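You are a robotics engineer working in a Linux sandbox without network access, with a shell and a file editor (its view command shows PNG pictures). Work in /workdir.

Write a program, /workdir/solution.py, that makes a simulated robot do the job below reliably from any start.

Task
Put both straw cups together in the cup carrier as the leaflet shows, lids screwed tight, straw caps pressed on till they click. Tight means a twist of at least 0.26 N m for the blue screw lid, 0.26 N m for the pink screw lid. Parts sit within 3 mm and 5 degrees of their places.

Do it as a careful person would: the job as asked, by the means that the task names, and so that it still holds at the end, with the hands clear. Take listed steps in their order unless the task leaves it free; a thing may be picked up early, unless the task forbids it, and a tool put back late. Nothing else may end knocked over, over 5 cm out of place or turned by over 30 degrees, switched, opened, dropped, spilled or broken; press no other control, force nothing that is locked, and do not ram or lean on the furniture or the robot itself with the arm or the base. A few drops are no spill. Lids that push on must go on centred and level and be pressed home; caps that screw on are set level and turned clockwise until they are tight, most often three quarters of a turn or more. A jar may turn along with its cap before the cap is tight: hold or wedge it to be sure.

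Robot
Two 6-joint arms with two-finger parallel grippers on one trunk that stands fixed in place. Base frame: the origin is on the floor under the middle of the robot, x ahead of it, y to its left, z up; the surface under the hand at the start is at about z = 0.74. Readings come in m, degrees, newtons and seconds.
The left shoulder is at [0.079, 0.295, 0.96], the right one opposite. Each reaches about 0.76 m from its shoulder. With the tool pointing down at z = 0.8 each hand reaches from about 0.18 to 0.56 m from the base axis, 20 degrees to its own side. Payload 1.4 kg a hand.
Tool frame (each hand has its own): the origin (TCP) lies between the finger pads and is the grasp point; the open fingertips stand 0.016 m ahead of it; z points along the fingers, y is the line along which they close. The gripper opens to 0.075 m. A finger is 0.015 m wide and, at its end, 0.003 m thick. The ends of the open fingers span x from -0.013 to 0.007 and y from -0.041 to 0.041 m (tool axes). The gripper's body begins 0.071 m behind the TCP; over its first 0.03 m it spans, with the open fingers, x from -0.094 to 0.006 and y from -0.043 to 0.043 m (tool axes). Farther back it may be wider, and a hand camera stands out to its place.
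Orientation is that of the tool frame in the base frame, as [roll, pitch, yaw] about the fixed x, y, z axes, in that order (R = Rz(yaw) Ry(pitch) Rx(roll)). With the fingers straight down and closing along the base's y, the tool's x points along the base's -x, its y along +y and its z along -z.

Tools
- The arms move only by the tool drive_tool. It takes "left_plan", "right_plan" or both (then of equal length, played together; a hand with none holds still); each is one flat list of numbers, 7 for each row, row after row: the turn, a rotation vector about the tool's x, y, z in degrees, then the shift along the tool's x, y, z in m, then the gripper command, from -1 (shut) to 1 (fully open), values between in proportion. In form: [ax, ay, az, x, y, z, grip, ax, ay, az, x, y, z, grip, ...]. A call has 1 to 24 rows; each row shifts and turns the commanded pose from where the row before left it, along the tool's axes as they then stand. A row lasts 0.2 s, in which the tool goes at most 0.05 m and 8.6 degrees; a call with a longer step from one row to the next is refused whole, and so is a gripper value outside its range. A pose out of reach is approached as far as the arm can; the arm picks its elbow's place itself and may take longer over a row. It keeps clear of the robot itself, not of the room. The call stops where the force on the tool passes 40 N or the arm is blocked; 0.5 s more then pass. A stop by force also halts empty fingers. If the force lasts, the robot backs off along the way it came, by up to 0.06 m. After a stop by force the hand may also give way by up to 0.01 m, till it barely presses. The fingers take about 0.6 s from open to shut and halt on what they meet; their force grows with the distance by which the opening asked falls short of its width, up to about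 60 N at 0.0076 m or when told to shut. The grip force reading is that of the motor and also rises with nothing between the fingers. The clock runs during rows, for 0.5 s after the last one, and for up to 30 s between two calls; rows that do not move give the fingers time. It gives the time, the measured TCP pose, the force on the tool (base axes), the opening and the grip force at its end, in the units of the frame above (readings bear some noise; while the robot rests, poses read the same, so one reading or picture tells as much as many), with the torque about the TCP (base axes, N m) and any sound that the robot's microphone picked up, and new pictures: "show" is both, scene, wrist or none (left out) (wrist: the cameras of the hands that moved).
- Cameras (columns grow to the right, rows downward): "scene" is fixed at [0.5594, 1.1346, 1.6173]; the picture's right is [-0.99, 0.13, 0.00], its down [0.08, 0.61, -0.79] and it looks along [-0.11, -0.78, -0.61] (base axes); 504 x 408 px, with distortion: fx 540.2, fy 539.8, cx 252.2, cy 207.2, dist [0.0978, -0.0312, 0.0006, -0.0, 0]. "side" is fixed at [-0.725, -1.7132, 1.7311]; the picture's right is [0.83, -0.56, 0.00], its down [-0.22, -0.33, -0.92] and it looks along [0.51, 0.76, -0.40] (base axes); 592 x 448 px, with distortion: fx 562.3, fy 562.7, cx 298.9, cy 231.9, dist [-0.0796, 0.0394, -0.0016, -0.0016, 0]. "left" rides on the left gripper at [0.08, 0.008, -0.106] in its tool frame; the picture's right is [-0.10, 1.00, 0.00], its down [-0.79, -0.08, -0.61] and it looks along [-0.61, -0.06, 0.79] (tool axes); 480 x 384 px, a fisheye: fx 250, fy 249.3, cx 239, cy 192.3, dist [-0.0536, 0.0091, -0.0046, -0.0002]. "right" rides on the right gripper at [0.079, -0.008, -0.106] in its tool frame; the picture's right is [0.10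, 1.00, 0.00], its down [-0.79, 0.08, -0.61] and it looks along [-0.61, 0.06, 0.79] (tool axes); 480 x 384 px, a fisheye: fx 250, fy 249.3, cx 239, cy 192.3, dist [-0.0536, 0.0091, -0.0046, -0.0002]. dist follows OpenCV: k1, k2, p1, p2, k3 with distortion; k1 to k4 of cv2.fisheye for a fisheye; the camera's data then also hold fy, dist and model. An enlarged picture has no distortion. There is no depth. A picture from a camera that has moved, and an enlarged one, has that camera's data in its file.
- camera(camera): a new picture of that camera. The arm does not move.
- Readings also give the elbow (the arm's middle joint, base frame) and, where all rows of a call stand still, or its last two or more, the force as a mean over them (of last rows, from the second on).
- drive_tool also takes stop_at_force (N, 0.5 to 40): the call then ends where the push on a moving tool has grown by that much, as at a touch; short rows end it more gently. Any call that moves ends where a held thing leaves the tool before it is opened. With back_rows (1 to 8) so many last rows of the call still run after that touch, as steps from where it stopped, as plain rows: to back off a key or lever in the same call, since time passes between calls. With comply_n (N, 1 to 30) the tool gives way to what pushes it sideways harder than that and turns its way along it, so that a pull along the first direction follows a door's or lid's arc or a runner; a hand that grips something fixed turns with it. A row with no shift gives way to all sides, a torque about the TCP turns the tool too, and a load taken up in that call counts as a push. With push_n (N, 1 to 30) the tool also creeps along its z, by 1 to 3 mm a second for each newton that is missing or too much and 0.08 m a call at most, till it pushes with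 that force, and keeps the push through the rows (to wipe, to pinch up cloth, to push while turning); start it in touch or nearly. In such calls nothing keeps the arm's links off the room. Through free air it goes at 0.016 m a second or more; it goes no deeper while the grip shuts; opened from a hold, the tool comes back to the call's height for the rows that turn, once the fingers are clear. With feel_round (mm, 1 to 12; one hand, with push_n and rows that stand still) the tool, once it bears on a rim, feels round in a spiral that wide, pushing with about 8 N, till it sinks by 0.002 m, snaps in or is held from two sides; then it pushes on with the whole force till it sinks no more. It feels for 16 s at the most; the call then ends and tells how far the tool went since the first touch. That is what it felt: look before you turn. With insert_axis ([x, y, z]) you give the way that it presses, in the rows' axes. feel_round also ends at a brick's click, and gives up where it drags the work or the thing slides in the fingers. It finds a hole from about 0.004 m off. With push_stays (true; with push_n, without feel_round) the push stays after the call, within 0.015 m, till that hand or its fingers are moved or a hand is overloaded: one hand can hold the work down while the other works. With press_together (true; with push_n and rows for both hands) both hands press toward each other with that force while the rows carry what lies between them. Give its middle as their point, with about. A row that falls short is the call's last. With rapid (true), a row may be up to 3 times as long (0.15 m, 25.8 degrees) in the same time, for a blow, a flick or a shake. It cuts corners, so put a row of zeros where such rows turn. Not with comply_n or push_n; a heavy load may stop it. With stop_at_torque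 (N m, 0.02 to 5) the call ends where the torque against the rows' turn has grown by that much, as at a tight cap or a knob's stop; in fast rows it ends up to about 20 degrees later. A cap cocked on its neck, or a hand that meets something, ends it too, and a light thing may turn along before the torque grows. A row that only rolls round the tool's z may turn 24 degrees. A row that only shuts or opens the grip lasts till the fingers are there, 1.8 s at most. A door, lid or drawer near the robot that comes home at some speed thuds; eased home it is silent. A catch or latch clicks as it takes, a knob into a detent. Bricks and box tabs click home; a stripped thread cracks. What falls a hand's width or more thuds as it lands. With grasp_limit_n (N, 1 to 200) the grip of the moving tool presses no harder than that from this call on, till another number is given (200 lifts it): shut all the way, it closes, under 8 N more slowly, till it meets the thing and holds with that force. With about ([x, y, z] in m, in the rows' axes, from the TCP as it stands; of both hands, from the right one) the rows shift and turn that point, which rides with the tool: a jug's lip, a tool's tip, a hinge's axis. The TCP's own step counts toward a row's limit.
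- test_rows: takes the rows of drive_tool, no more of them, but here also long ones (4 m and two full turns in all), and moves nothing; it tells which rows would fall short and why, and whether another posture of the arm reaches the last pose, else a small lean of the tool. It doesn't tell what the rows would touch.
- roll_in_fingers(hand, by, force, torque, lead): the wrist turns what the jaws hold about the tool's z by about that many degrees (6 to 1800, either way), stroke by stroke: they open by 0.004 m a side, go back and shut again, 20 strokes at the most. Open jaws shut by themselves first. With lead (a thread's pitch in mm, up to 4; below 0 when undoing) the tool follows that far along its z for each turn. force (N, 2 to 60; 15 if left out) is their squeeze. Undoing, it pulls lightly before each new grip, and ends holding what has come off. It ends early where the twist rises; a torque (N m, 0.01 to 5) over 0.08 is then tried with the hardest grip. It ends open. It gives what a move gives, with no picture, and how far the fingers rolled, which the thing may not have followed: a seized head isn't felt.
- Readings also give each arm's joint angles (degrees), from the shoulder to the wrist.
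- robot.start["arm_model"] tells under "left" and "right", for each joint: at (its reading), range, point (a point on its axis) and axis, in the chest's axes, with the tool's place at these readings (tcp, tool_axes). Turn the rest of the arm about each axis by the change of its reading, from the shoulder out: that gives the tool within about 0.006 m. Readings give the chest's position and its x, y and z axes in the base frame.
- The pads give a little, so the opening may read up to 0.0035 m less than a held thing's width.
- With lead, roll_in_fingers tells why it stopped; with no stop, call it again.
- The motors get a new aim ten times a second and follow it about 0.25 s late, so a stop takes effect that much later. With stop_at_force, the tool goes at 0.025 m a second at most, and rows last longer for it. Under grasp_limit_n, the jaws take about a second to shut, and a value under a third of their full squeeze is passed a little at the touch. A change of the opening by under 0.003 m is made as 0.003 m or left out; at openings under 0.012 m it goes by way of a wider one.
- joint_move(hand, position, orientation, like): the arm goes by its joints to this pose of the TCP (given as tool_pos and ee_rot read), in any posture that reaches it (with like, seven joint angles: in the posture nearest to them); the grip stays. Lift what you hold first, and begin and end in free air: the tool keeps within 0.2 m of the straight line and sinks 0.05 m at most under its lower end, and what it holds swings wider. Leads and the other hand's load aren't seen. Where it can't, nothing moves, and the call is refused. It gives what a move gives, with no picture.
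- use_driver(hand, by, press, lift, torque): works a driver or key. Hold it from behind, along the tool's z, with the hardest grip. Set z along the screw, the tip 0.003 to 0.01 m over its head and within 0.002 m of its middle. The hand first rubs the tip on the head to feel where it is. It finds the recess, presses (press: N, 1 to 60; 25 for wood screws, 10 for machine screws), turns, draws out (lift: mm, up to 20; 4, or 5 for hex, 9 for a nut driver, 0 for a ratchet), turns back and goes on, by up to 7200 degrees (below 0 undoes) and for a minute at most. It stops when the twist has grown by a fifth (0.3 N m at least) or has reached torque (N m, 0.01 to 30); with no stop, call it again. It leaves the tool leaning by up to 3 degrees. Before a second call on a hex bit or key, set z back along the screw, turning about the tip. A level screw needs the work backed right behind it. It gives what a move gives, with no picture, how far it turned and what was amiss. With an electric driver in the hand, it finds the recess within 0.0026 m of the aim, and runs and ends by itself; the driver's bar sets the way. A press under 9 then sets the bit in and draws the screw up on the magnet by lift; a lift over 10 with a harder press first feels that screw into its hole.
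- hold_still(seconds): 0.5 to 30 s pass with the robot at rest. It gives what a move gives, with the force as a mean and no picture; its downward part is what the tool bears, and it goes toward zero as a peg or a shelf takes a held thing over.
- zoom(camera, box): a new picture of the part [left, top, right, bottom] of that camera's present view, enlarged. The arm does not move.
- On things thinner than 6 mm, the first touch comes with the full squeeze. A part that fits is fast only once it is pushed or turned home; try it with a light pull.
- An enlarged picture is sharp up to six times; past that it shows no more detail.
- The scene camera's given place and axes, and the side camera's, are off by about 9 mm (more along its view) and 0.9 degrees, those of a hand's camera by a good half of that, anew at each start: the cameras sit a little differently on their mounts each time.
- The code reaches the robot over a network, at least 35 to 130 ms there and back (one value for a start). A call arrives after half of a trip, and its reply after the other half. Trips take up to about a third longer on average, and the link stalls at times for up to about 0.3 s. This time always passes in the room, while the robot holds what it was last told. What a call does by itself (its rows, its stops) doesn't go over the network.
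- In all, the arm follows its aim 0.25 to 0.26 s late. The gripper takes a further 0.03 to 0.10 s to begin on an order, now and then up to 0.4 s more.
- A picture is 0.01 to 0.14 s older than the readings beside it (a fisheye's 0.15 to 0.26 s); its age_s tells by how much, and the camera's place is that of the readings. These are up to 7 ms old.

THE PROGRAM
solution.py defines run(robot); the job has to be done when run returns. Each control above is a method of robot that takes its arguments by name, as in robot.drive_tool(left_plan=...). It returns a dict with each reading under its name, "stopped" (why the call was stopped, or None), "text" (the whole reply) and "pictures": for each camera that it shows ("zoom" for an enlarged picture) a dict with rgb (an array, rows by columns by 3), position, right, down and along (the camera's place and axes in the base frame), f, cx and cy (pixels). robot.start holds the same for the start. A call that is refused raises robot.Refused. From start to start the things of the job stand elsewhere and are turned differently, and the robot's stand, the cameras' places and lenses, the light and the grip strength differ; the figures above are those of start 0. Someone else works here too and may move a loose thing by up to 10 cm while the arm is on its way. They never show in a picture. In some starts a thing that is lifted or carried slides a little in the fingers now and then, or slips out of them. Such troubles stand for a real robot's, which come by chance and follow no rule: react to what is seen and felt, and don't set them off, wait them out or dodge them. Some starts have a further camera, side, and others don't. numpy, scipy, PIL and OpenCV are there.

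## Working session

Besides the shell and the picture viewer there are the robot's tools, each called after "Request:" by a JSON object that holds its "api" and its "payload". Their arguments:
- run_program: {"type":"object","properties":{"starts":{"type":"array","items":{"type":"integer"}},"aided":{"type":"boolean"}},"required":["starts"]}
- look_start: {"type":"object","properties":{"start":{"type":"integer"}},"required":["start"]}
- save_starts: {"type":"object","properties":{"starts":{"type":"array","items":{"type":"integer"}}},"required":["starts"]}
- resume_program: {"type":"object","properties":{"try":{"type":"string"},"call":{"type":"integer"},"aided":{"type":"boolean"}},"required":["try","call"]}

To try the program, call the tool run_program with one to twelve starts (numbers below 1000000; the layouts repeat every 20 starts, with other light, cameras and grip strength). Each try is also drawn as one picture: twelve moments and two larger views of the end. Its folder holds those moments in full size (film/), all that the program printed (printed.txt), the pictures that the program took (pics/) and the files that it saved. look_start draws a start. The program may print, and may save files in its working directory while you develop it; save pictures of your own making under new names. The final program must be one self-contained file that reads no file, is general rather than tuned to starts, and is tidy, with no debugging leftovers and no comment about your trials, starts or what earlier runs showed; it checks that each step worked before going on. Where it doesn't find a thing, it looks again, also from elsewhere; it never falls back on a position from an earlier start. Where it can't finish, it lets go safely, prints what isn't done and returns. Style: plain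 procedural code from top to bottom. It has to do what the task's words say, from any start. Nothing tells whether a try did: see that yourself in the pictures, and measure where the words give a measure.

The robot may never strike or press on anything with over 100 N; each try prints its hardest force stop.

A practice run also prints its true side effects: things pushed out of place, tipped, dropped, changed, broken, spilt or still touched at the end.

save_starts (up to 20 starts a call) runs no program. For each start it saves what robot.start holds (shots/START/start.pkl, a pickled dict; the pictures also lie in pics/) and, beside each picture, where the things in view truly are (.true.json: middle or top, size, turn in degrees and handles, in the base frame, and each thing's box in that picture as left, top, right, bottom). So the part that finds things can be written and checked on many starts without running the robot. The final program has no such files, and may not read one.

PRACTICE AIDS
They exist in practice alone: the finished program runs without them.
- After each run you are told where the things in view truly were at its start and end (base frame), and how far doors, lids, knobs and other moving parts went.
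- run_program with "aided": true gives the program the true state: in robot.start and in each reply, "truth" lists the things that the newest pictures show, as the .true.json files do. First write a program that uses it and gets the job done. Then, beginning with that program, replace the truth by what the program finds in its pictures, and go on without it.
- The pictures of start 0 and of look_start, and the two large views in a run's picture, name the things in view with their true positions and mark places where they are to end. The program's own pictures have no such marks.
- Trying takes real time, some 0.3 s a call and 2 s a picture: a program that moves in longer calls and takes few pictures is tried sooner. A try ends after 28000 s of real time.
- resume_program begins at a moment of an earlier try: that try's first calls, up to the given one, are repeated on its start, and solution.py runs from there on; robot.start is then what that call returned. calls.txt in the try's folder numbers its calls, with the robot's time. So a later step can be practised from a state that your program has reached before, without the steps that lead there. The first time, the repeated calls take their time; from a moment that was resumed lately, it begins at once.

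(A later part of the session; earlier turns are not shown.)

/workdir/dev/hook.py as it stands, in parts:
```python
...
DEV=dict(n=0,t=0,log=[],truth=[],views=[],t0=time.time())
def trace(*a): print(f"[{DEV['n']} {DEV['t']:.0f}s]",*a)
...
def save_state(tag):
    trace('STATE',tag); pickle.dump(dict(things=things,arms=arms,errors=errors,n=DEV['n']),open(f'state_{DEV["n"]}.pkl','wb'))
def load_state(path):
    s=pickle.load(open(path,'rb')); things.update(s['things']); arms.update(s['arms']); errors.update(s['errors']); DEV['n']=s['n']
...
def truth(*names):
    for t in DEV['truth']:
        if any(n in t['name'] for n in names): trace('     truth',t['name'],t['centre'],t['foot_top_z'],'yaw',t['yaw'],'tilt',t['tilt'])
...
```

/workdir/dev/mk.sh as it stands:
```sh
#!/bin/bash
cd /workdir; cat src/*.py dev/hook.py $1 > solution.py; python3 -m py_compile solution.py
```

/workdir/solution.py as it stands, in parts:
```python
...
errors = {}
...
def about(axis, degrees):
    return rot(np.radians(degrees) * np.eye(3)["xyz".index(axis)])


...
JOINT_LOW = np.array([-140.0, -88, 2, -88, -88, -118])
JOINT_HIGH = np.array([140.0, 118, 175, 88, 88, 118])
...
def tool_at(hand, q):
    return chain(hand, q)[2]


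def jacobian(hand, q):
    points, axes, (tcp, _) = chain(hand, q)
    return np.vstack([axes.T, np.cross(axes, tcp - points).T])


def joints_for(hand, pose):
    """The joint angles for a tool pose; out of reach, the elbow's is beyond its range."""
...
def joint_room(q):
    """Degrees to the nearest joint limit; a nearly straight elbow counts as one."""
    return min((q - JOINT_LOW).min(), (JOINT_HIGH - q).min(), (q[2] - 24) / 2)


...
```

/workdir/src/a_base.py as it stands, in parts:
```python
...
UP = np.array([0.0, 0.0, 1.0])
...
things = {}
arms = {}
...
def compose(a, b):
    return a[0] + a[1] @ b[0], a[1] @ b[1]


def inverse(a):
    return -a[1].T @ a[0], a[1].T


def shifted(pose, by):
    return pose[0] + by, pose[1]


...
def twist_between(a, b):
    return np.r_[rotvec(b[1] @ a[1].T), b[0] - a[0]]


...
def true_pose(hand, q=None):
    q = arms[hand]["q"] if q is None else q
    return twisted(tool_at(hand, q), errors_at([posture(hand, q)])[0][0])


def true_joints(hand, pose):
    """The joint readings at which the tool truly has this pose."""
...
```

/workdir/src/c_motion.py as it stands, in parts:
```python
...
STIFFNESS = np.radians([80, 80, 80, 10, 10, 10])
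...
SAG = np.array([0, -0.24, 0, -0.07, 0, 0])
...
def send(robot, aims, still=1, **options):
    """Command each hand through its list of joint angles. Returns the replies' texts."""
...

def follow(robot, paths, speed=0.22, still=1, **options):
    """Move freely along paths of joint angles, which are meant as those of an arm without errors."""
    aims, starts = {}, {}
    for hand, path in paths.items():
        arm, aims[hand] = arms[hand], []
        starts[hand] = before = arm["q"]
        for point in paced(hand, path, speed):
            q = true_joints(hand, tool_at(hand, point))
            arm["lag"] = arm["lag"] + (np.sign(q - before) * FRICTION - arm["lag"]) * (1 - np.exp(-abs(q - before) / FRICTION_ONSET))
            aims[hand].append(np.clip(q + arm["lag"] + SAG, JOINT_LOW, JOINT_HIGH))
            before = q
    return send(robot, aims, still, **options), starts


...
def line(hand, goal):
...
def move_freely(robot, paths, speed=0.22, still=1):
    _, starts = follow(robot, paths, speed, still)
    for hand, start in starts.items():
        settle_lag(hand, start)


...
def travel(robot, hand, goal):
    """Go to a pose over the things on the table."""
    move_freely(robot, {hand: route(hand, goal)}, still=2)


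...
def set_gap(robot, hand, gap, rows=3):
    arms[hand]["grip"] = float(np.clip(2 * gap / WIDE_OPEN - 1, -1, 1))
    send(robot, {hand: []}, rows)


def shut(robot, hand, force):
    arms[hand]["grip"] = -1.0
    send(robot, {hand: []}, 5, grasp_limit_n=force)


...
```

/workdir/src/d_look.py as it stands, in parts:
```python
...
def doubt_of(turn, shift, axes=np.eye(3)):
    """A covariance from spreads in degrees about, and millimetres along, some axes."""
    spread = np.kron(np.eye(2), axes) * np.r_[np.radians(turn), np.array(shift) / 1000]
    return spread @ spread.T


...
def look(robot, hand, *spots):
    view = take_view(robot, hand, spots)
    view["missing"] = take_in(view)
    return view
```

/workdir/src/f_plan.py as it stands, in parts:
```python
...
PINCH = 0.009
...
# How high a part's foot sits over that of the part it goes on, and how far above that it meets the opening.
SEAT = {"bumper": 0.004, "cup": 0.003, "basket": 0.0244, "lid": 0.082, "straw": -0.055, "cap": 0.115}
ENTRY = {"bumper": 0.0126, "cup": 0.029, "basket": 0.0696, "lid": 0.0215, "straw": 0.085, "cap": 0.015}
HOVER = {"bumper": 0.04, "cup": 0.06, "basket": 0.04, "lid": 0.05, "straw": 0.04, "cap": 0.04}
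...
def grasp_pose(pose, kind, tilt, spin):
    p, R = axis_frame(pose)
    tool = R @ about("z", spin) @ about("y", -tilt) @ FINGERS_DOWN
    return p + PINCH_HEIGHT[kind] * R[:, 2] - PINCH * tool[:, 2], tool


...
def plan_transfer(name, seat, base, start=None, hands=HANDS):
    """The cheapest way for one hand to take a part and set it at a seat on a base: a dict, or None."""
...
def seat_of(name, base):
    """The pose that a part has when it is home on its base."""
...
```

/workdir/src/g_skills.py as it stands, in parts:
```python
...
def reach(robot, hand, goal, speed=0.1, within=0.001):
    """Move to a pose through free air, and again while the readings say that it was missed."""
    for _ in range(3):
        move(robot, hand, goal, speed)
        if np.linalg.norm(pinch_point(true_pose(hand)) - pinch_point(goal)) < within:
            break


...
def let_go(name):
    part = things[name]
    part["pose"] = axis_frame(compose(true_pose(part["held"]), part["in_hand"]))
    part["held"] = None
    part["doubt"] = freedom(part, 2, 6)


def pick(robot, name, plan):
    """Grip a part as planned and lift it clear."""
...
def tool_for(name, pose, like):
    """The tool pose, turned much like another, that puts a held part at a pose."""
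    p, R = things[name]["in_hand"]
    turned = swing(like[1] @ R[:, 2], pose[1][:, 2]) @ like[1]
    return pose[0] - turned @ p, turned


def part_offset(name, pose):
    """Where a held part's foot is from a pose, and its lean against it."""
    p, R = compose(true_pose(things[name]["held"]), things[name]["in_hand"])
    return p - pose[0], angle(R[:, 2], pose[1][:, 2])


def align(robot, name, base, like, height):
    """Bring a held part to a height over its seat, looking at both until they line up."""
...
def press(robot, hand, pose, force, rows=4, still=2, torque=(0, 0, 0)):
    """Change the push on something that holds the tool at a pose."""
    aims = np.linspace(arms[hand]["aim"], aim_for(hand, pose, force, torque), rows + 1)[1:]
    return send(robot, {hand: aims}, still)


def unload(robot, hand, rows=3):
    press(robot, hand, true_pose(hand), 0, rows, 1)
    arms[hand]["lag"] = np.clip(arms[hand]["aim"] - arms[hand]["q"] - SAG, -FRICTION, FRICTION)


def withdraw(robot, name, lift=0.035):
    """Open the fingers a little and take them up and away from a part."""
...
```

```bash
cd /workdir; cat > dev/e6.py <<'EOF'
def state(hand,name,seat,tag):
    m,lean=part_offset(name,seat); trace(tag,1000*m,round(lean,1),'F',arms[hand]['force'],'T',arms[hand]['torque'],'gap',arms[hand]['gap'])
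def tname(name): return 'basket' if 'basket' in name else name.replace(' lid',' screw lid').replace(' cap',' straw cap')
def lower(robot,name,base,like,forces):
    kind=things[name]['kind']; hand=things[name]['held']
    seat=seat_of(name,base)
    for h in (ENTRY[kind]-.007,0):
        follow(robot,{hand:line(hand,tool_for(name,shifted(seat,h*UP),like))},.04); state(hand,name,seat,f'down to {h:.3f}')
    look(robot,hand); truth(tname(name),tname(base))
    for f in forces:
        press(robot,hand,true_pose(hand),f); state(hand,name,seat,f'press {f}')
    if forces:
        unload(robot,hand); state(hand,name,seat,'unloaded')
        look(robot,hand); truth(tname(name),tname(base))
    things[name]['on']=base
    withdraw(robot,name); look(robot,hand,(seat[0]+ENTRY[kind]*UP,.06)); truth(tname(name),tname(base),'carrier')
    trace('final',1000*(things[name]['pose'][0]-seat[0])); save_state('placed '+name)
def fetch(robot,name,base):
    kind=things[name]['kind']
    plan=plan_transfer(name,seat_of(name,base),base,hands=['right']); trace(name,plan); hand=plan['hand']
    pick(robot,name,plan)
    like=grasp_pose(seat_of(name,base),kind,plan['tilt'],plan['place_spin'])
    travel(robot,hand,tool_for(name,shifted(seat_of(name,base),(ENTRY[kind]+.015)*UP),like))
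    align(robot,name,base,like,ENTRY[kind]+.004); truth(tname(name),tname(base))
    save_state('aligned '+name)
    return like
@guarded
def run(robot):
    load_state('/workdir/runs/008_start5/state_28.pkl'); SEAT['bumper']=.005
    lower(robot,'pink bumper','carrier',true_pose('right'),())
    lower(robot,'pink cup','pink bumper',fetch(robot,'pink cup','pink bumper'),(4,12))
    lower(robot,'basket 2','pink cup',fetch(robot,'basket 2','pink cup'),(4,))
    fetch(robot,'pink lid','pink cup')
EOF
dev/mk.sh dev/e6.py
```

```text
(no output)
```

Request:
{"api": "resume_program", "payload": {"try": "008_start5", "call": 28, "aided": true}}

```text
start 5: the program ran to its end; ended at 131 s after 92 calls; force stops 0; side effects: sc pink lid is still touched; picture: runs/009_start5/film.png
truly, at the start (base frame, m): cup carrier middle [0.452, -0.14, 0.748], turned -90.0 degrees; blue bumper middle [0.394, 0.027, 0.756], turned 171.0 degrees; blue cup middle [0.245, -0.013, 0.787], turned -27.0 degrees; fruit basket middle [0.591, 0.222, 0.779], turned -90.0 degrees; blue straw middle [0.555, -0.178, 0.81], turned 13.0 degrees; pink bumper middle [0.392, -0.474, 0.756], turned 13.0 degrees; pink cup middle [0.494, -0.336, 0.787], turned -178.0 degrees; fruit basket middle [0.351, -0.365, 0.779], turned -154.0 degrees; pink straw middle [0.569, -0.237, 0.81], turned 13.0 degrees; blue screw lid middle [0.434, 0.191, 0.755], turned 141.0 degrees; blue straw cap middle [0.594, -0.058, 0.749], turned 21.0 degrees; pink screw lid middle [0.32, -0.282, 0.755], turned -159.0 degrees; pink straw cap middle [0.717, -0.339, 0.749], turned 11.0 degrees; straw stand middle [0.562, -0.208, 0.76], turned -77.0 degrees
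truly, at the end (base frame, m): cup carrier middle [0.452, -0.14, 0.748], turned -90.0 degrees; blue bumper middle [0.394, 0.027, 0.756], turned 171.0 degrees; blue cup middle [0.245, -0.013, 0.787], turned -27.0 degrees; fruit basket middle [0.591, 0.222, 0.779], turned -90.0 degrees; blue straw middle [0.555, -0.178, 0.81], turned 13.0 degrees; pink bumper middle [0.454, -0.192, 0.761], turned 59.0 degrees; pink cup middle [0.454, -0.192, 0.796], turned -163.0 degrees; fruit basket middle [0.453, -0.192, 0.812], turned -125.0 degrees; pink straw middle [0.569, -0.237, 0.81], turned 13.0 degrees; blue screw lid middle [0.434, 0.191, 0.755], turned 141.0 degrees; blue straw cap middle [0.594, -0.058, 0.749], turned 21.0 degrees; pink screw lid middle [0.454, -0.192, 0.87], turned 156.0 degrees; pink straw cap middle [0.717, -0.339, 0.749], turned 11.0 degrees; straw stand middle [0.562, -0.208, 0.76], turned -77.0 degrees; leaflet middle [0.749, -0.025, 0.873], turned -95.0 degrees
0.5 bstraw:112/0.9 pbumper:122/0.5 pcup:196/0.5 bk2:188/0.9 blid:126/0.7 pcap:41/0.7 stand:86/0.9 
[93 105s]      truth cup carrier [0.452, -0.14, 0.748] [0.74, 0.757] yaw -90.0 tilt 0
[93 105s]      truth fruit basket [0.591, 0.222, 0.779] [0.74, 0.819] yaw -90.0 tilt 0
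[93 105s]      truth pink cup [0.454, -0.192, 0.796] [0.749, 0.843] yaw -163.0 tilt 0
[93 105s]      truth fruit basket [0.453, -0.192, 0.812] [0.773, 0.852] yaw -125.0 tilt 0
[93 105s] final [-0.48 -0.89  1.63]
[93 105s] STATE placed basket 2
[93 105s] pink lid {'hand': 'right', 'tilt': 10, 'spin': 30, 'place_spin': -15, 'cost': 9.513727431742279}
[96 109s]   look r innov [ 0.2 -0.   0.1  0.2 -0.2  0.3] carrier:152/1.0 bcup:168/0.7 pbumper:59/0.6 pcup:33/0.9 plid:248/0.7 
[98 111s]   look r innov [-0.1  0.  -0.1  0.4 -0.4  0.2] carrier:66/0.9 bbumper:20/0.3 bcup:81/0.7 blid:50/0.9 plid:126/0.7 
[100 115s] gripped pink lid 0.0571 [2.53 0.36 0.25]
[104 120s]   look r innov [ 0.4  0.  -0.  -0.6 -1.8 -0. ] carrier:311/1.0 bstraw:66/0.9 pbumper:120/0.5 pcup:190/0.5 bk2:44/0.9 pstraw:70/0.7 bcap:40/1.0 plid:203/0.5 pcap:20/0.6 
[104 120s] align pink lid [ 0.34 -1.5   9.22] 0.6 in hand [ 4.04  0.34 20.5 ] []
[109 124s]   look r innov [ 0.   0.1  0.  -0.3 -0.1 -0.7] carrier:299/1.0 bstraw:77/0.9 pbumper:118/0.6 pcup:172/0.5 bk2:32/0.8 pstraw:70/0.8 bcap:40/1.0 plid:209/0.5 pcap:20/0.7 stand:27/0.5 
[109 124s] align pink lid [ 1.76  0.05 -1.99] 0.3 in hand [ 3.79  0.41 20.66] []
[114 128s]   look r innov [-0.  -0.1 -0.   0.2 -0.   0.3] carrier:292/1.0 bstraw:76/0.9 pbumper:115/0.5 pcup:172/0.5 bk2:32/0.8 pstraw:81/0.8 bcap:40/1.0 plid:209/0.6 pcap:22/0.6 
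[114 128s] align pink lid [0.83 0.01 0.12] 0.3 in hand [ 3.71  0.39 20.76] []
[117 129s]   look r innov [ 0.  -0.   0.1 -0.1  0.3  0.1] carrier:291/1.0 bstraw:76/0.9 pbumper:117/0.6 pcup:164/0.5 bk2:26/0.6 pstraw:73/0.8 bcap:40/1.0 plid:207/0.5 pcap:20/0.8 stand:26/0.8 
[117 129s] align pink lid [-0.38  0.99 -0.27] 0.4 in hand [ 3.74  0.37 20.71] []
[120 131s]   look r innov [ 0.1  0.  -0.   0.1 -0.  -0.1] carrier:286/1.0 bstraw:79/0.9 pbumper:115/0.5 pcup:166/0.5 bk2:24/0.7 pstraw:73/0.8 bcap:40/0.9 plid:207/0.5 pcap:22/0.7 stand:28/0.5 
[120 131s] align pink lid [-0.25  0.12 -0.67] 0.3 in hand [ 3.74  0.41 20.7 ] []
[120 131s]      truth pink cup [0.454, -0.192, 0.796] [0.749, 0.843] yaw -163.0 tilt 0
[120 131s]      truth pink screw lid [0.454, -0.192, 0.87] [0.854, 0.885] yaw 156.0 tilt 1
[120 131s] STATE aligned pink lid
[120 131s] real 379
```

```bash
cd /workdir; cut -c1-190 runs/009*/printed.txt | head -90; ls runs/009_start5
```

```text
[29 34s] down to 0.006 [-1.23 -0.13  4.58] 0.4 F [-0.2  0.4  1.4] T [0.   0.07 0.04] gap 0.0508
[30 35s] down to 0.000 [-1.8  -0.58 -0.83] 0.3 F [ 1.1 -0.3  0.9] T [-0.01  0.1  -0.05] gap 0.0509
[31 35s]   look r innov [ 0.1 -0.  -0.1  0.2  0.2  0.5] carrier:259/1.0 bbumper:74/0.9 bk1:125/0.3 pbumper:81/0.6 pcup:126/0.8 blid:26/1.0 stand:28/0.8 
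[31 35s]      truth cup carrier [0.452, -0.14, 0.748] [0.74, 0.757] yaw -90.0 tilt 0
[31 35s]      truth pink bumper [0.454, -0.192, 0.761] [0.745, 0.777] yaw 59.0 tilt 0
[35 39s]   look r innov [-0.   0.2  0.1 -0.7  0.2 -0.9] carrier:423/0.9 bbumper:109/1.0 bk1:123/0.4 pbumper:222/0.7 pcup:200/0.7 blid:57/0.8 stand:33/0.9 
[35 39s]      truth cup carrier [0.452, -0.14, 0.748] [0.74, 0.757] yaw -90.0 tilt 0
[35 39s]      truth pink bumper [0.454, -0.192, 0.761] [0.745, 0.777] yaw 59.0 tilt 0
[35 39s] final [-1.5   0.06  0.37]
[35 39s] STATE placed pink bumper
[35 39s] pink cup {'hand': 'right', 'tilt': 10, 'spin': 0, 'place_spin': 15, 'cost': 0.010662880388001441}
[38 42s]   look r innov [ 0.2 -0.1 -0.1 -0.5  0.4 -0.5] carrier:195/0.9 bstraw:85/0.7 pbumper:110/0.6 pcup:432/0.7 bcap:41/1.0 pcap:37/0.5 stand:31/1.0 
[40 45s]   look r innov [ 0.1 -0.  -0.1  0.  -0.9  0.4] carrier:155/1.0 bstraw:83/0.8 pbumper:109/0.7 pcup:217/0.8 bcap:41/0.9 pcap:38/0.8 stand:23/0.9 
[44 51s] gripped pink cup 0.0506 [-0.84 -0.81 -0.49]
[48 55s]   look r innov [-0.   0.  -0.2  0.1 -0.6  1.1] carrier:364/0.9 bbumper:145/0.9 bk1:160/0.5 bstraw:61/0.9 pbumper:118/0.7 pcup:279/0.6 blid:125/0.7 pcap:40/0.8 
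[48 55s] align pink cup [ 1.    0.79 12.26] 0.7 in hand [ 9.68  0.45 73.35] []
[52 58s]   look r innov [-0.   0.2  0.1 -0.5  0.4 -0.7] carrier:359/0.9 bbumper:146/0.9 bk1:160/0.4 bstraw:45/0.8 pbumper:112/0.6 pcup:279/0.6 blid:124/0.7 pcap:40/0.8 
[52 58s] align pink cup [-0.2   0.66 -1.08] 0.1 in hand [ 9.72  0.45 73.29] []
[52 58s]      truth pink bumper [0.454, -0.192, 0.761] [0.745, 0.777] yaw 59.0 tilt 0
[52 58s]      truth pink cup [0.453, -0.192, 0.827] [0.779, 0.874] yaw -163.0 tilt 1
[52 58s] STATE aligned pink cup
[53 60s] down to 0.022 [ 1.99 -0.33 25.13] 0.2 F [0.5 0.5 1.6] T [-0.02  0.   -0.03] gap 0.0506
[54 62s] down to 0.000 [0.99 0.29 1.09] 0.2 F [-0.7  0.1  1.5] T [-0.02  0.09 -0.08] gap 0.0506
[55 62s]   look r innov [-0.1 -0.   0.1 -0.1  0.   0.4] carrier:269/1.0 bbumper:129/0.9 bk1:123/0.4 pbumper:58/0.4 pcup:128/0.8 blid:82/0.8 pcap:33/0.8 
[55 62s]      truth pink bumper [0.455, -0.191, 0.761] [0.745, 0.777] yaw 59.0 tilt 0
[55 62s]      truth pink cup [0.454, -0.192, 0.796] [0.749, 0.844] yaw -163.0 tilt 1
[56 64s] press 4 [ 0.38 -0.58  1.39] 0.4 F [-0.2  0.3  2.3] T [-0.01  0.05  0.01] gap 0.0506
[57 66s] press 12 [-0.51 -1.31 -0.19] 0.6 F [-0.8  1.   8.6] T [-0.06  0.18  0.  ] gap 0.0506
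[58 68s] unloaded [-0.14 -1.62  1.99] 0.6 F [-5.3 -0.2 -0.7] T [ 0.01 -0.05 -0.06] gap 0.0506
[59 68s]   look r innov [ 0.   0.   0.2 -0.2  0.9 -0.1] carrier:273/1.0 bbumper:133/0.9 bk1:123/0.4 pbumper:56/0.4 pcup:129/0.8 blid:82/0.7 pcap:32/0.7 
[59 68s]      truth pink bumper [0.454, -0.192, 0.761] [0.745, 0.777] yaw 59.0 tilt 0
[59 68s]      truth pink cup [0.453, -0.192, 0.797] [0.749, 0.844] yaw -163.0 tilt 1
[63 71s]   look r innov [-0.   0.1 -0.  -0.4 -0.1 -0.4] carrier:435/1.0 bbumper:145/0.9 bk1:160/0.5 bstraw:69/0.9 pbumper:116/0.5 pcup:316/0.6 blid:125/0.8 pcap:24/0.8 stand:37/0.9 
[63 71s]      truth cup carrier [0.452, -0.14, 0.748] [0.74, 0.757] yaw -90.0 tilt 0
[63 71s]      truth pink bumper [0.454, -0.192, 0.761] [0.745, 0.777] yaw 59.0 tilt 0
[63 71s]      truth pink cup [0.454, -0.192, 0.796] [0.749, 0.843] yaw -163.0 tilt 0
[63 71s] final [ 0.99 -0.53  1.66]
[63 71s] STATE placed pink cup
[63 71s] basket 2 {'hand': 'right', 'tilt': 10, 'spin': -15, 'place_spin': 15, 'cost': 0.008942018708107695}
[66 75s]   look r innov [ 0.1 -0.2  0.1  0.8  0.2 -1. ] carrier:254/0.9 bstraw:63/0.9 pbumper:58/0.5 pcup:186/0.7 bk2:288/0.9 plid:139/0.7 pcap:40/0.8 
[68 77s]   look r innov [-0.1 -0.1  0.   0.7 -0.2  0.3] carrier:210/0.9 bstraw:73/0.8 pbumper:60/0.4 pcup:186/0.8 bk2:148/0.9 plid:124/0.7 
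[70 82s] gripped basket 2 0.0458 [-0.99 -0.78 -0.48]
[74 86s]   look r innov [-0.   0.1 -0.1 -0.3 -1.8 -0.4] carrier:328/0.9 bbumper:145/0.9 bk1:158/0.5 pbumper:118/0.5 pcup:254/0.5 bk2:195/0.7 pstraw:53/0.8 blid:126/0.8 pcap:42/0.7 stand:24/1
[74 86s] align basket 2 [ 0.3   0.99 11.37] 0.8 in hand [11.22  0.93 81.94] []
[79 90s]   look r innov [ 0.  -0.  -0.1  0.1 -0.3  0.3] carrier:306/0.9 bbumper:146/0.9 bk1:158/0.5 bstraw:31/0.7 pbumper:108/0.5 pcup:252/0.6 bk2:202/0.7 pstraw:39/0.9 blid:126/0.8 pcap:41/
[79 90s] align basket 2 [ 0.82  0.56 -0.38] 0.2 in hand [11.23  0.92 81.85] []
[83 93s]   look r innov [ 0.1 -0.   0.1  0.3  0.1 -0. ] carrier:299/0.9 bbumper:146/0.8 bk1:158/0.6 bstraw:32/0.7 pbumper:110/0.4 pcup:250/0.5 bk2:204/0.6 pstraw:36/0.7 blid:126/0.8 pcap:41/
[83 93s] align basket 2 [ 0.09 -0.19 -0.38] 0.2 in hand [11.28  0.93 81.8 ] []
[83 93s]      truth fruit basket [0.591, 0.222, 0.779] [0.74, 0.819] yaw -90.0 tilt 0
[83 93s]      truth pink cup [0.454, -0.192, 0.796] [0.749, 0.843] yaw -163.0 tilt 0
[83 93s]      truth fruit basket [0.454, -0.192, 0.885] [0.846, 0.925] yaw -124.0 tilt 1
[83 93s] STATE aligned basket 2
[84 95s] down to 0.063 [ 0.42  0.02 62.31] 0.1 F [1.4 0.3 1.2] T [-0.05  0.06 -0.05] gap 0.0458
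[85 98s] down to 0.000 [ 0.31 -0.04  3.5 ] 0.1 F [1.7 0.7 4.5] T [-0.05  0.11  0.02] gap 0.0458
[86 98s]   look r innov [-0.1 -0.1  0.  -0.3  0.4  0.6] carrier:265/1.0 bbumper:145/0.9 bk1:160/0.4 bstraw:63/0.9 pbumper:57/0.5 pcup:102/0.5 bk2:75/0.7 blid:120/0.7 pcap:40/0.7 stand:29/0.9
[86 98s]      truth fruit basket [0.591, 0.222, 0.779] [0.74, 0.819] yaw -90.0 tilt 0
[86 98s]      truth pink cup [0.454, -0.192, 0.796] [0.749, 0.843] yaw -163.0 tilt 0
[86 98s]      truth fruit basket [0.454, -0.192, 0.816] [0.776, 0.856] yaw -124.0 tilt 1
[87 100s] press 4 [ 0.14 -1.38  3.27] 0.3 F [0.8 0.  4.4] T [-0.08 -0.01  0.  ] gap 0.0458
[88 102s] unloaded [ 0.39 -1.9   4.36] 0.4 F [-2.4 -0.4  0.6] T [-0.05 -0.05  0.01] gap 0.0458
[89 102s]   look r innov [ 0.   0.1  0.1 -0.3  0.9 -0.6] carrier:266/1.0 bbumper:145/0.9 bk1:160/0.5 bstraw:63/0.9 pbumper:59/0.5 pcup:102/0.5 bk2:74/0.7 blid:119/0.7 pcap:40/0.8 stand:31/0.
[89 102s]      truth fruit basket [0.591, 0.222, 0.779] [0.74, 0.819] yaw -90.0 tilt 0
[89 102s]      truth pink cup [0.454, -0.192, 0.796] [0.749, 0.843] yaw -163.0 tilt 0
[89 102s]      truth fruit basket [0.454, -0.193, 0.816] [0.776, 0.856] yaw -124.0 tilt 1
[93 105s]   look r innov [ 0.   0.1  0.1 -0.4  0.   0. ] carrier:419/1.0 bbumper:145/0.8 bk1:158/0.5 bstraw:112/0.9 pbumper:122/0.5 pcup:196/0.5 bk2:188/0.9 blid:126/0.7 pcap:41/0.7 stand:86
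[93 105s]      truth cup carrier [0.452, -0.14, 0.748] [0.74, 0.757] yaw -90.0 tilt 0
[93 105s]      truth fruit basket [0.591, 0.222, 0.779] [0.74, 0.819] yaw -90.0 tilt 0
[93 105s]      truth pink cup [0.454, -0.192, 0.796] [0.749, 0.843] yaw -163.0 tilt 0
[93 105s]      truth fruit basket [0.453, -0.192, 0.812] [0.773, 0.852] yaw -125.0 tilt 0
[93 105s] final [-0.48 -0.89  1.63]
[93 105s] STATE placed basket 2
[93 105s] pink lid {'hand': 'right', 'tilt': 10, 'spin': 30, 'place_spin': -15, 'cost': 9.513727431742279}
[96 109s]   look r innov [ 0.2 -0.   0.1  0.2 -0.2  0.3] carrier:152/1.0 bcup:168/0.7 pbumper:59/0.6 pcup:33/0.9 plid:248/0.7 
[98 111s]   look r innov [-0.1  0.  -0.1  0.4 -0.4  0.2] carrier:66/0.9 bbumper:20/0.3 bcup:81/0.7 blid:50/0.9 plid:126/0.7 
[100 115s] gripped pink lid 0.0571 [2.53 0.36 0.25]
[104 120s]   look r innov [ 0.4  0.  -0.  -0.6 -1.8 -0. ] carrier:311/1.0 bstraw:66/0.9 pbumper:120/0.5 pcup:190/0.5 bk2:44/0.9 pstraw:70/0.7 bcap:40/1.0 plid:203/0.5 pcap:20/0.6 
[104 120s] align pink lid [ 0.34 -1.5   9.22] 0.6 in hand [ 4.04  0.34 20.5 ] []
[109 124s]   look r innov [ 0.   0.1  0.  -0.3 -0.1 -0.7] carrier:299/1.0 bstraw:77/0.9 pbumper:118/0.6 pcup:172/0.5 bk2:32/0.8 pstraw:70/0.8 bcap:40/1.0 plid:209/0.5 pcap:20/0.7 stand:27/0.
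[109 124s] align pink lid [ 1.76  0.05 -1.99] 0.3 in hand [ 3.79  0.41 20.66] []
[114 128s]   look r innov [-0.  -0.1 -0.   0.2 -0.   0.3] carrier:292/1.0 bstraw:76/0.9 pbumper:115/0.5 pcup:172/0.5 bk2:32/0.8 pstraw:81/0.8 bcap:40/1.0 plid:209/0.6 pcap:22/0.6 
[114 128s] align pink lid [0.83 0.01 0.12] 0.3 in hand [ 3.71  0.39 20.76] []
[117 129s]   look r innov [ 0.  -0.   0.1 -0.1  0.3  0.1] carrier:291/1.0 bstraw:76/0.9 pbumper:117/0.6 pcup:164/0.5 bk2:26/0.6 pstraw:73/0.8 bcap:40/1.0 plid:207/0.5 pcap:20/0.8 stand:26/0.
[117 129s] align pink lid [-0.38  0.99 -0.27] 0.4 in hand [ 3.74  0.37 20.71] []
[120 131s]   look r innov [ 0.1  0.  -0.   0.1 -0.  -0.1] carrier:286/1.0 bstraw:79/0.9 pbumper:115/0.5 pcup:166/0.5 bk2:24/0.7 pstraw:73/0.8 bcap:40/0.9 plid:207/0.5 pcap:22/0.7 stand:28/0.
[120 131s] align pink lid [-0.25  0.12 -0.67] 0.3 in hand [ 3.74  0.41 20.7 ] []
[120 131s]      truth pink cup [0.454, -0.192, 0.796] [0.749, 0.843] yaw -163.0 tilt 0
[120 131s]      truth pink screw lid [0.454, -0.192, 0.87] [0.854, 0.885] yaw 156.0 tilt 1
[120 131s] STATE aligned pink lid
[120 131s] real 379
calls.txt
film
film.png
log.pkl
look_031.jpg
look_035.jpg
look_038.jpg
look_040.jpg
look_048.jpg
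look_052.jpg
look_055.jpg
look_059.jpg
look_063.jpg
look_066.jpg
look_068.jpg
look_074.jpg
look_079.jpg
look_083.jpg
look_086.jpg
look_089.jpg
look_093.jpg
look_096.jpg
look_098.jpg
look_104.jpg
look_109.jpg
look_114.jpg
look_117.jpg
look_120.jpg
pics
printed.txt
solution.py
state_120.pkl
state_35.pkl
state_52.pkl
state_63.pkl
state_83.pkl
state_93.pkl
view_031.pkl
view_035.pkl
view_038.pkl
view_040.pkl
view_048.pkl
view_052.pkl
view_055.pkl
view_059.pkl
view_063.pkl
view_066.pkl
view_068.pkl
view_074.pkl
view_079.pkl
view_083.pkl
view_086.pkl
view_089.pkl
view_093.pkl
view_096.pkl
view_098.pkl
view_104.pkl
view_109.pkl
view_114.pkl
view_117.pkl
view_120.pkl
```

```bash
cd /workdir; python3 - <<'EOF'
import re
s=open('src/c_motion.py').read()
s=s.replace('''def follow(robot, paths, speed=0.22, still=1, **options):
    """Move freely along paths of joint angles, which are meant as those of an arm without errors."""''','''def deflection(hand, q, force, twist=0):
    """How far the command must lie ahead for the fingers to push down, and to twist clockwise."""
    push = -force * UP
    torque = np.cross(PINCH * tool_at(hand, q)[1][:, 2], push) - twist * UP
    return jacobian(hand, q).T @ np.r_[torque, push] / STIFFNESS


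def follow(robot, paths, speed=0.22, still=1, force=0, **options):
    """Move along paths of joint angles, which are meant as those of an arm without errors."""''')
s=s.replace('''aims[hand].append(np.clip(q + arm["lag"] + SAG, JOINT_LOW, JOINT_HIGH))''','''aims[hand].append(np.clip(q + arm["lag"] + SAG + deflection(hand, q, force), JOINT_LOW, JOINT_HIGH))''')
open('src/c_motion.py','w').write(s)
s=open('src/f_plan.py').read()
s=s.replace('"bumper": 0.004, "cup": 0.003, "basket": 0.0244','"bumper": 0.005, "cup": 0.004, "basket": 0.0244').replace('ENTRY = {"bumper": 0.0126, "cup": 0.029','ENTRY = {"bumper": 0.0116, "cup": 0.028')
open('src/f_plan.py','w').write(s)
EOF
cat > dev/x.py <<'EOF'
def state(hand,name,seat,tag):
    m,lean=part_offset(name,seat); trace(tag,1000*m,round(lean,1),'F',arms[hand]['force'],'T',arms[hand]['torque'],'gap',arms[hand]['gap'],'J6',round(arms[hand]['q'][5],1))
def tname(name): return 'basket' if 'basket' in name else name.replace(' lid',' screw lid').replace(' cap',' straw cap')
def yaws(*names):
    trace('     truth',' | '.join(f"{t['name'][-9:]} {t['centre'][:2]} z{t['foot_top_z'][0]} yaw {t['yaw']:.0f} t{t['tilt']}" for n in names for t in DEV['truth'] if n in t['name']))
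def turned(pose,centre,degrees):
    R=about('z',degrees); return centre+R@(pose[0]-centre),R@pose[1]
def arc(hand,pose,centre,a,b):
    return [joints_for(hand,turned(pose,centre,d)) for d in np.linspace(a,b,2+int(abs(b-a)/3))]
EOF
cat > dev/mk.sh <<'EOF'
#!/bin/bash
cd /workdir; cat src/*.py dev/hook.py dev/x.py $1 > solution.py; python3 -m py_compile solution.py
EOF
cat > dev/e7.py <<'EOF'
@guarded
def run(robot):
    load_state('/workdir/runs/009_start5/state_120.pkl'); hand='right'; name='pink lid'; base='pink cup'
    like=true_pose(hand); seat=seat_of(name,base); T=('pink screw','pink cup','pink bumper','carrier')
    for h in (.016,.010,.004,0):
        follow(robot,{hand:line(hand,tool_for(name,shifted(seat,h*UP),like))},.04); state(hand,name,seat,f'down to {h:.3f}')
    robot.camera(camera=hand); yaws(*T)
    press(robot,hand,true_pose(hand),5); state(hand,name,seat,'press 5'); robot.camera(camera=hand); yaws(*T)
    save_state('on thread')
    for stroke in range(3):
        pose=true_pose(hand); centre=seat[0]; d=0
        while joint_room(joints_for(hand,turned(pose,centre,d-30)))>4:
            follow(robot,{hand:arc(hand,pose,centre,d,d-30)},force=5); d-=30
            state(hand,name,seat,f'turn {d}'); robot.camera(camera=hand); yaws(*T)
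        unload(robot,hand); save_state('stroke end')
        set_gap(robot,hand,.075); pose=true_pose(hand); d=0
        while joint_room(joints_for(hand,turned(pose,centre,d+10)))>4: d+=10
        move_freely(robot,{hand:arc(hand,pose,centre,0,d)}); trace('back',d); robot.camera(camera=hand); yaws(*T)
        shut(robot,hand,30); state(hand,name,seat,'shut'); press(robot,hand,true_pose(hand),5); save_state('regripped')
EOF
dev/mk.sh dev/e7.py
```

```text
(no output)
```

Request:
{"api": "resume_program", "payload": {"try": "009_start5", "call": 120, "aided": true}}

```text
start 5: the program ran to its end; ended at 219 s after 60 calls; force stops 0; side effects: sc pink lid is still touched; picture: runs/010_start5/film.png
truly, at the start (base frame, m): cup carrier middle [0.452, -0.14, 0.748], turned -90.0 degrees; blue bumper middle [0.394, 0.027, 0.756], turned 171.0 degrees; blue cup middle [0.245, -0.013, 0.787], turned -27.0 degrees; fruit basket middle [0.591, 0.222, 0.779], turned -90.0 degrees; blue straw middle [0.555, -0.178, 0.81], turned 13.0 degrees; pink bumper middle [0.392, -0.474, 0.756], turned 13.0 degrees; pink cup middle [0.494, -0.336, 0.787], turned -178.0 degrees; fruit basket middle [0.351, -0.365, 0.779], turned -154.0 degrees; pink straw middle [0.569, -0.237, 0.81], turned 13.0 degrees; blue screw lid middle [0.434, 0.191, 0.755], turned 141.0 degrees; blue straw cap middle [0.594, -0.058, 0.749], turned 21.0 degrees; pink screw lid middle [0.32, -0.282, 0.755], turned -159.0 degrees; pink straw cap middle [0.717, -0.339, 0.749], turned 11.0 degrees; straw stand middle [0.562, -0.208, 0.76], turned -77.0 degrees
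truly, at the end (base frame, m): cup carrier middle [0.452, -0.14, 0.748], turned -90.0 degrees; blue bumper middle [0.394, 0.027, 0.756], turned 171.0 degrees; blue cup middle [0.245, -0.013, 0.787], turned -27.0 degrees; fruit basket middle [0.591, 0.222, 0.779], turned -90.0 degrees; blue straw middle [0.555, -0.178, 0.81], turned 13.0 degrees; pink bumper middle [0.453, -0.193, 0.761], turned 42.0 degrees; pink cup middle [0.452, -0.193, 0.796], turned 157.0 degrees; fruit basket middle [0.451, -0.193, 0.813], turned -163.0 degrees; pink straw middle [0.569, -0.237, 0.81], turned 13.0 degrees; blue screw lid middle [0.434, 0.191, 0.755], turned 141.0 degrees; blue straw cap middle [0.594, -0.058, 0.749], turned 21.0 degrees; pink screw lid middle [0.451, -0.194, 0.846], turned 36.0 degrees; pink straw cap middle [0.717, -0.339, 0.749], turned 11.0 degrees; straw stand middle [0.562, -0.208, 0.76], turned -77.0 degrees; leaflet middle [0.749, -0.025, 0.873], turned -95.0 degrees
1s] turn -30 [-2.87  1.62  3.61] 2.6 F [0.4 0.1 4.8] T [-0.05  0.2   0.09] gap 0.0576 J6 79.1
[161 191s]      truth screw lid [0.451, -0.193] z0.832 yaw -144 t2 | pink cup [0.452, -0.194] z0.749 yaw 170 t2 | nk bumper [0.454, -0.193] z0.745 yaw 47 t1 | p carrier [0.452, -0.14] z0.74 yaw -90 t0
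[162 193s] turn -60 [-1.6   2.36  3.35] 2.2 F [-4.2 -0.6  3.5] T [0.   0.09 0.06] gap 0.0576 J6 49.4
[163 193s]      truth screw lid [0.451, -0.192] z0.832 yaw -174 t2 | pink cup [0.452, -0.193] z0.748 yaw 168 t2 | nk bumper [0.453, -0.193] z0.745 yaw 46 t0 | p carrier [0.452, -0.14] z0.74 yaw -90 t0
[164 195s] turn -90 [-0.56  2.75  2.87] 1.5 F [-5.4 -2.1  3.7] T [0.06 0.11 0.07] gap 0.0576 J6 20.2
[165 195s]      truth screw lid [0.452, -0.191] z0.831 yaw 156 t2 | pink cup [0.452, -0.193] z0.748 yaw 166 t2 | nk bumper [0.453, -0.194] z0.745 yaw 45 t0 | p carrier [0.452, -0.14] z0.74 yaw -90 t0
[166 197s] turn -120 [1.25 1.52 2.67] 0.8 F [-4.1 -1.   3.3] T [0.05 0.02 0.1 ] gap 0.0576 J6 -7.9
[167 197s]      truth screw lid [0.454, -0.19] z0.831 yaw 126 t2 | pink cup [0.453, -0.192] z0.749 yaw 164 t2 | nk bumper [0.453, -0.193] z0.745 yaw 44 t0 | p carrier [0.452, -0.14] z0.74 yaw -90 t0
[168 200s] turn -150 [ 3.27 -0.03  3.1 ] 0.4 F [-1.3  0.3  3.4] T [ 0.09 -0.07  0.1 ] gap 0.0576 J6 -36.7
[169 200s]      truth screw lid [0.455, -0.19] z0.831 yaw 96 t3 | pink cup [0.454, -0.192] z0.748 yaw 162 t3 | nk bumper [0.453, -0.193] z0.745 yaw 44 t1 | p carrier [0.452, -0.14] z0.74 yaw -90 t0
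[170 202s] turn -180 [ 3.76 -1.72  2.77] 1.1 F [-1.2  1.3  2.8] T [ 0.09 -0.05  0.1 ] gap 0.0576 J6 -66.3
[171 202s]      truth screw lid [0.456, -0.191] z0.83 yaw 66 t2 | pink cup [0.454, -0.192] z0.748 yaw 160 t2 | nk bumper [0.453, -0.193] z0.745 yaw 43 t0 | p carrier [0.452, -0.14] z0.74 yaw -90 t0
[172 204s] turn -210 [ 3.64 -2.9   2.9 ] 1.5 F [2.3 1.  2.6] T [ 0.04 -0.03  0.06] gap 0.0576 J6 -96.6
[173 204s]      truth screw lid [0.457, -0.192] z0.83 yaw 36 t2 | pink cup [0.455, -0.192] z0.748 yaw 157 t2 | nk bumper [0.453, -0.193] z0.745 yaw 42 t0 | p carrier [0.452, -0.14] z0.74 yaw -90 t0
[174 206s] STATE stroke end
[177 215s] back 210
[178 215s]      truth screw lid [0.453, -0.193] z0.831 yaw 36 t0 | pink cup [0.453, -0.193] z0.749 yaw 157 t0 | nk bumper [0.453, -0.193] z0.745 yaw 42 t0 | p carrier [0.452, -0.14] z0.74 yaw -90 t0
[179 217s] shut [-3.64  0.32  5.03] 2.3 F [ 5.1  2.1 -0.5] T [ 0.03 -0.01 -0.05] gap 0.0563 J6 109.9
[180 219s] STATE regripped
[180 219s] real 621
```

```bash
cd /workdir; cut -c1-250 runs/010*/printed.txt; tail -3 runs/009*/calls.txt
```

```text
[121 133s] down to 0.016 [ 0.44  0.35 17.13] 0.1 F [-0.4  0.3  1.6] T [ 0.04  0.08 -0.02] gap 0.0571 J6 -27.2
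[122 134s] down to 0.010 [-0.23 -0.26  9.56] 0.1 F [ 0.2 -0.6  1. ] T [ 0.    0.08 -0.01] gap 0.0571 J6 -27.2
[123 135s] down to 0.004 [0.84 0.04 5.64] 0.2 F [0.6 0.3 2.2] T [-0.02  0.05  0.01] gap 0.0571 J6 -27.2
[124 137s] down to 0.000 [ 1.04 -0.11  5.25] 0.2 F [1.2 0.5 4. ] T [-0.09  0.11  0.03] gap 0.0571 J6 -27.2
[125 137s]      truth screw lid [0.455, -0.192] z0.835 yaw 156 t1 | pink cup [0.455, -0.191] z0.748 yaw -163 t1 | nk bumper [0.455, -0.191] z0.745 yaw 59 t0 | p carrier [0.452, -0.14] z0.74 yaw -90 t0
[126 139s] press 5 [ 0.74 -0.59  5.45] 0.2 F [-1.8 -0.6  3. ] T [-0.03 -0.02  0.07] gap 0.0571 J6 -27.2
[127 139s]      truth screw lid [0.455, -0.192] z0.835 yaw 156 t1 | pink cup [0.455, -0.191] z0.748 yaw -163 t1 | nk bumper [0.455, -0.191] z0.745 yaw 59 t0 | p carrier [0.452, -0.14] z0.74 yaw -90 t0
[127 139s] STATE on thread
[128 141s] turn -30 [ 0.93 -1.72  5.62] 0.6 F [3.6 1.7 3.7] T [ 0.05 -0.04  0.13] gap 0.0571 J6 -56.4
[129 141s]      truth screw lid [0.454, -0.192] z0.835 yaw 126 t1 | pink cup [0.455, -0.191] z0.748 yaw -166 t1 | nk bumper [0.455, -0.191] z0.745 yaw 58 t0 | p carrier [0.452, -0.14] z0.74 yaw -90 t0
[130 143s] turn -60 [ 0.94 -1.55  5.28] 0.9 F [3.2 2.2 4.4] T [0.02 0.06 0.06] gap 0.0571 J6 -86.6
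[131 143s]      truth screw lid [0.454, -0.192] z0.835 yaw 96 t1 | pink cup [0.455, -0.192] z0.749 yaw -170 t1 | nk bumper [0.455, -0.191] z0.745 yaw 57 t0 | p carrier [0.452, -0.14] z0.74 yaw -90 t0
[132 145s] STATE stroke end
[135 154s] back 200
[136 154s]      truth screw lid [0.454, -0.193] z0.835 yaw 96 t0 | pink cup [0.454, -0.193] z0.749 yaw -170 t0 | nk bumper [0.454, -0.193] z0.745 yaw 55 t0 | p carrier [0.452, -0.14] z0.74 yaw -90 t0
[137 156s] shut [-2.62 -0.35  6.69] 2.3 F [ 2.7  0.5 -0.4] T [ 0.03 -0.03 -0.05] gap 0.0574 J6 109.3
[138 158s] STATE regripped
[139 160s] turn -30 [-2.25  1.39  4.74] 2.1 F [-3.4 -1.9  4.9] T [0.   0.09 0.1 ] gap 0.0574 J6 78.8
[140 160s]      truth screw lid [0.452, -0.194] z0.834 yaw 66 t2 | pink cup [0.453, -0.194] z0.749 yaw -172 t2 | nk bumper [0.454, -0.193] z0.745 yaw 54 t0 | p carrier [0.452, -0.14] z0.74 yaw -90 t0
[141 162s] turn -60 [-0.92  2.01  4.5 ] 2.0 F [0.6 1.1 5.9] T [0.01 0.13 0.06] gap 0.0574 J6 49.1
[142 162s]      truth screw lid [0.452, -0.193] z0.834 yaw 36 t2 | pink cup [0.453, -0.193] z0.748 yaw -174 t2 | nk bumper [0.454, -0.193] z0.745 yaw 54 t0 | p carrier [0.452, -0.14] z0.74 yaw -90 t0
[143 164s] turn -90 [0.23 1.75 3.96] 1.6 F [0.6 1.1 4.6] T [0.06 0.12 0.1 ] gap 0.0574 J6 20.4
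[144 164s]      truth screw lid [0.452, -0.192] z0.834 yaw 6 t1 | pink cup [0.453, -0.193] z0.748 yaw -176 t1 | nk bumper [0.454, -0.193] z0.745 yaw 53 t0 | p carrier [0.452, -0.14] z0.74 yaw -90 t0
[145 167s] turn -120 [1.53 0.64 3.77] 0.9 F [-2.  -0.6  2.6] T [ 0.03 -0.03  0.09] gap 0.0574 J6 -8.0
[146 167s]      truth screw lid [0.453, -0.191] z0.833 yaw -24 t2 | pink cup [0.453, -0.192] z0.749 yaw -179 t2 | nk bumper [0.454, -0.193] z0.745 yaw 52 t0 | p carrier [0.452, -0.14] z0.74 yaw -90 t0
[147 169s] turn -150 [ 2.93 -0.37  4.01] 0.2 F [3.7 1.6 4.1] T [ 0.09 -0.05  0.09] gap 0.0574 J6 -36.7
[148 169s]      truth screw lid [0.454, -0.19] z0.833 yaw -54 t2 | pink cup [0.454, -0.192] z0.748 yaw 180 t2 | nk bumper [0.454, -0.193] z0.745 yaw 52 t0 | p carrier [0.452, -0.14] z0.74 yaw -90 t0
[149 171s] turn -180 [ 3.11 -1.76  3.88] 0.7 F [3.7 1.9 3.7] T [ 0.08 -0.04  0.08] gap 0.0574 J6 -66.2
[150 171s]      truth screw lid [0.455, -0.19] z0.832 yaw -84 t2 | pink cup [0.454, -0.192] z0.748 yaw 178 t2 | nk bumper [0.454, -0.193] z0.745 yaw 51 t0 | p carrier [0.452, -0.14] z0.74 yaw -90 t0
[151 173s] turn -210 [ 2.48 -2.34  3.78] 1.3 F [0.  0.1 2.5] T [ 0.03 -0.13  0.05] gap 0.0574 J6 -97.0
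[152 173s]      truth screw lid [0.456, -0.191] z0.832 yaw -114 t2 | pink cup [0.454, -0.192] z0.748 yaw 175 t2 | nk bumper [0.454, -0.193] z0.745 yaw 50 t0 | p carrier [0.452, -0.14] z0.74 yaw -90 t0
[153 175s] STATE stroke end
[156 184s] back 210
[157 184s]      truth screw lid [0.453, -0.192] z0.833 yaw -114 t0 | pink cup [0.453, -0.192] z0.749 yaw 175 t0 | nk bumper [0.454, -0.193] z0.745 yaw 49 t0 | p carrier [0.452, -0.14] z0.74 yaw -90 t0
[158 187s] shut [-4.55 -0.27  5.55] 2.5 F [ 2.4  1.2 -0.5] T [ 0.    0.   -0.01] gap 0.0576 J6 109.0
[159 189s] STATE regripped
[160 191s] turn -30 [-2.87  1.62  3.61] 2.6 F [0.4 0.1 4.8] T [-0.05  0.2   0.09] gap 0.0576 J6 79.1
[161 191s]      truth screw lid [0.451, -0.193] z0.832 yaw -144 t2 | pink cup [0.452, -0.194] z0.749 yaw 170 t2 | nk bumper [0.454, -0.193] z0.745 yaw 47 t1 | p carrier [0.452, -0.14] z0.74 yaw -90 t0
[162 193s] turn -60 [-1.6   2.36  3.35] 2.2 F [-4.2 -0.6  3.5] T [0.   0.09 0.06] gap 0.0576 J6 49.4
[163 193s]      truth screw lid [0.451, -0.192] z0.832 yaw -174 t2 | pink cup [0.452, -0.193] z0.748 yaw 168 t2 | nk bumper [0.453, -0.193] z0.745 yaw 46 t0 | p carrier [0.452, -0.14] z0.74 yaw -90 t0
[164 195s] turn -90 [-0.56  2.75  2.87] 1.5 F [-5.4 -2.1  3.7] T [0.06 0.11 0.07] gap 0.0576 J6 20.2
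[165 195s]      truth screw lid [0.452, -0.191] z0.831 yaw 156 t2 | pink cup [0.452, -0.193] z0.748 yaw 166 t2 | nk bumper [0.453, -0.194] z0.745 yaw 45 t0 | p carrier [0.452, -0.14] z0.74 yaw -90 t0
[166 197s] turn -120 [1.25 1.52 2.67] 0.8 F [-4.1 -1.   3.3] T [0.05 0.02 0.1 ] gap 0.0576 J6 -7.9
[167 197s]      truth screw lid [0.454, -0.19] z0.831 yaw 126 t2 | pink cup [0.453, -0.192] z0.749 yaw 164 t2 | nk bumper [0.453, -0.193] z0.745 yaw 44 t0 | p carrier [0.452, -0.14] z0.74 yaw -90 t0
[168 200s] turn -150 [ 3.27 -0.03  3.1 ] 0.4 F [-1.3  0.3  3.4] T [ 0.09 -0.07  0.1 ] gap 0.0576 J6 -36.7
[169 200s]      truth screw lid [0.455, -0.19] z0.831 yaw 96 t3 | pink cup [0.454, -0.192] z0.748 yaw 162 t3 | nk bumper [0.453, -0.193] z0.745 yaw 44 t1 | p carrier [0.452, -0.14] z0.74 yaw -90 t0
[170 202s] turn -180 [ 3.76 -1.72  2.77] 1.1 F [-1.2  1.3  2.8] T [ 0.09 -0.05  0.1 ] gap 0.0576 J6 -66.3
[171 202s]      truth screw lid [0.456, -0.191] z0.83 yaw 66 t2 | pink cup [0.454, -0.192] z0.748 yaw 160 t2 | nk bumper [0.453, -0.193] z0.745 yaw 43 t0 | p carrier [0.452, -0.14] z0.74 yaw -90 t0
[172 204s] turn -210 [ 3.64 -2.9   2.9 ] 1.5 F [2.3 1.  2.6] T [ 0.04 -0.03  0.06] gap 0.0576 J6 -96.6
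[173 204s]      truth screw lid [0.457, -0.192] z0.83 yaw 36 t2 | pink cup [0.455, -0.192] z0.748 yaw 157 t2 | nk bumper [0.453, -0.193] z0.745 yaw 42 t0 | p carrier [0.452, -0.14] z0.74 yaw -90 t0
[174 206s] STATE stroke end
[177 215s] back 210
[178 215s]      truth screw lid [0.453, -0.193] z0.831 yaw 36 t0 | pink cup [0.453, -0.193] z0.749 yaw 157 t0 | nk bumper [0.453, -0.193] z0.745 yaw 42 t0 | p carrier [0.452, -0.14] z0.74 yaw -90 t0
[179 217s] shut [-3.64  0.32  5.03] 2.3 F [ 5.1  2.1 -0.5] T [ 0.03 -0.01 -0.05] gap 0.0563 J6 109.9
[180 219s] STATE regripped
[180 219s] real 621
118 130.8 s drive_tool
119 131.0 s camera
120 131.1 s zoom
```

```bash
cd /workdir; cat > dev/e8.py <<'EOF'
@guarded
def run(robot):
    load_state('/workdir/runs/010_start5/state_180.pkl'); hand='right'; name='pink lid'; base='pink cup'
    T=('pink screw','pink cup','pink bumper','carrier')
    let_go(name); set_gap(robot,hand,.075); things[name]['pose']=seat_of(name,base); things[name]['on']=base; things[name]['doubt']=doubt_of([0,0,0],[2,2,2])
    seat=seat_of(name,base)
    spin=min(range(-180,180,5),key=lambda s:np.linalg.norm(twist_between(true_pose(hand),grasp_pose(seat,'lid',10,s))[:3]))
    reach(robot,hand,grasp_pose(seat,'lid',10,spin)); look(robot,hand); seat=things[name]['pose']; trace(spin,seat[0])
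    reach(robot,hand,grasp_pose(seat,'lid',10,spin))
    shut(robot,hand,60); things[name].update(held=hand,in_hand=compose(inverse(true_pose(hand)),seat)); pose=grasp_pose(seat,'lid',10,spin)
    save_state('regripped')
    d=0
    for force,n in ((5,3),(15,3),(25,3),(33,3)):
        aims=np.linspace(arms[hand]['aim'],true_joints(hand,turned(pose,seat[0],d))+arms[hand]['lag']+SAG+deflection(hand,arms[hand]['q'],force),5)[1:]
        send(robot,{hand:aims},2); state(hand,name,seat,f'press {force}')
        for i in range(n):
            follow(robot,{hand:arc(hand,pose,seat[0],d,d-15)},force=force,still=2); d-=15
            state(hand,name,seat,f'turn {d}'); trace('      lag',arms[hand]['aim']-arms[hand]['q']); robot.camera(camera=hand); yaws(*T)
EOF
dev/mk.sh dev/e8.py
```

```text
(no output)
```

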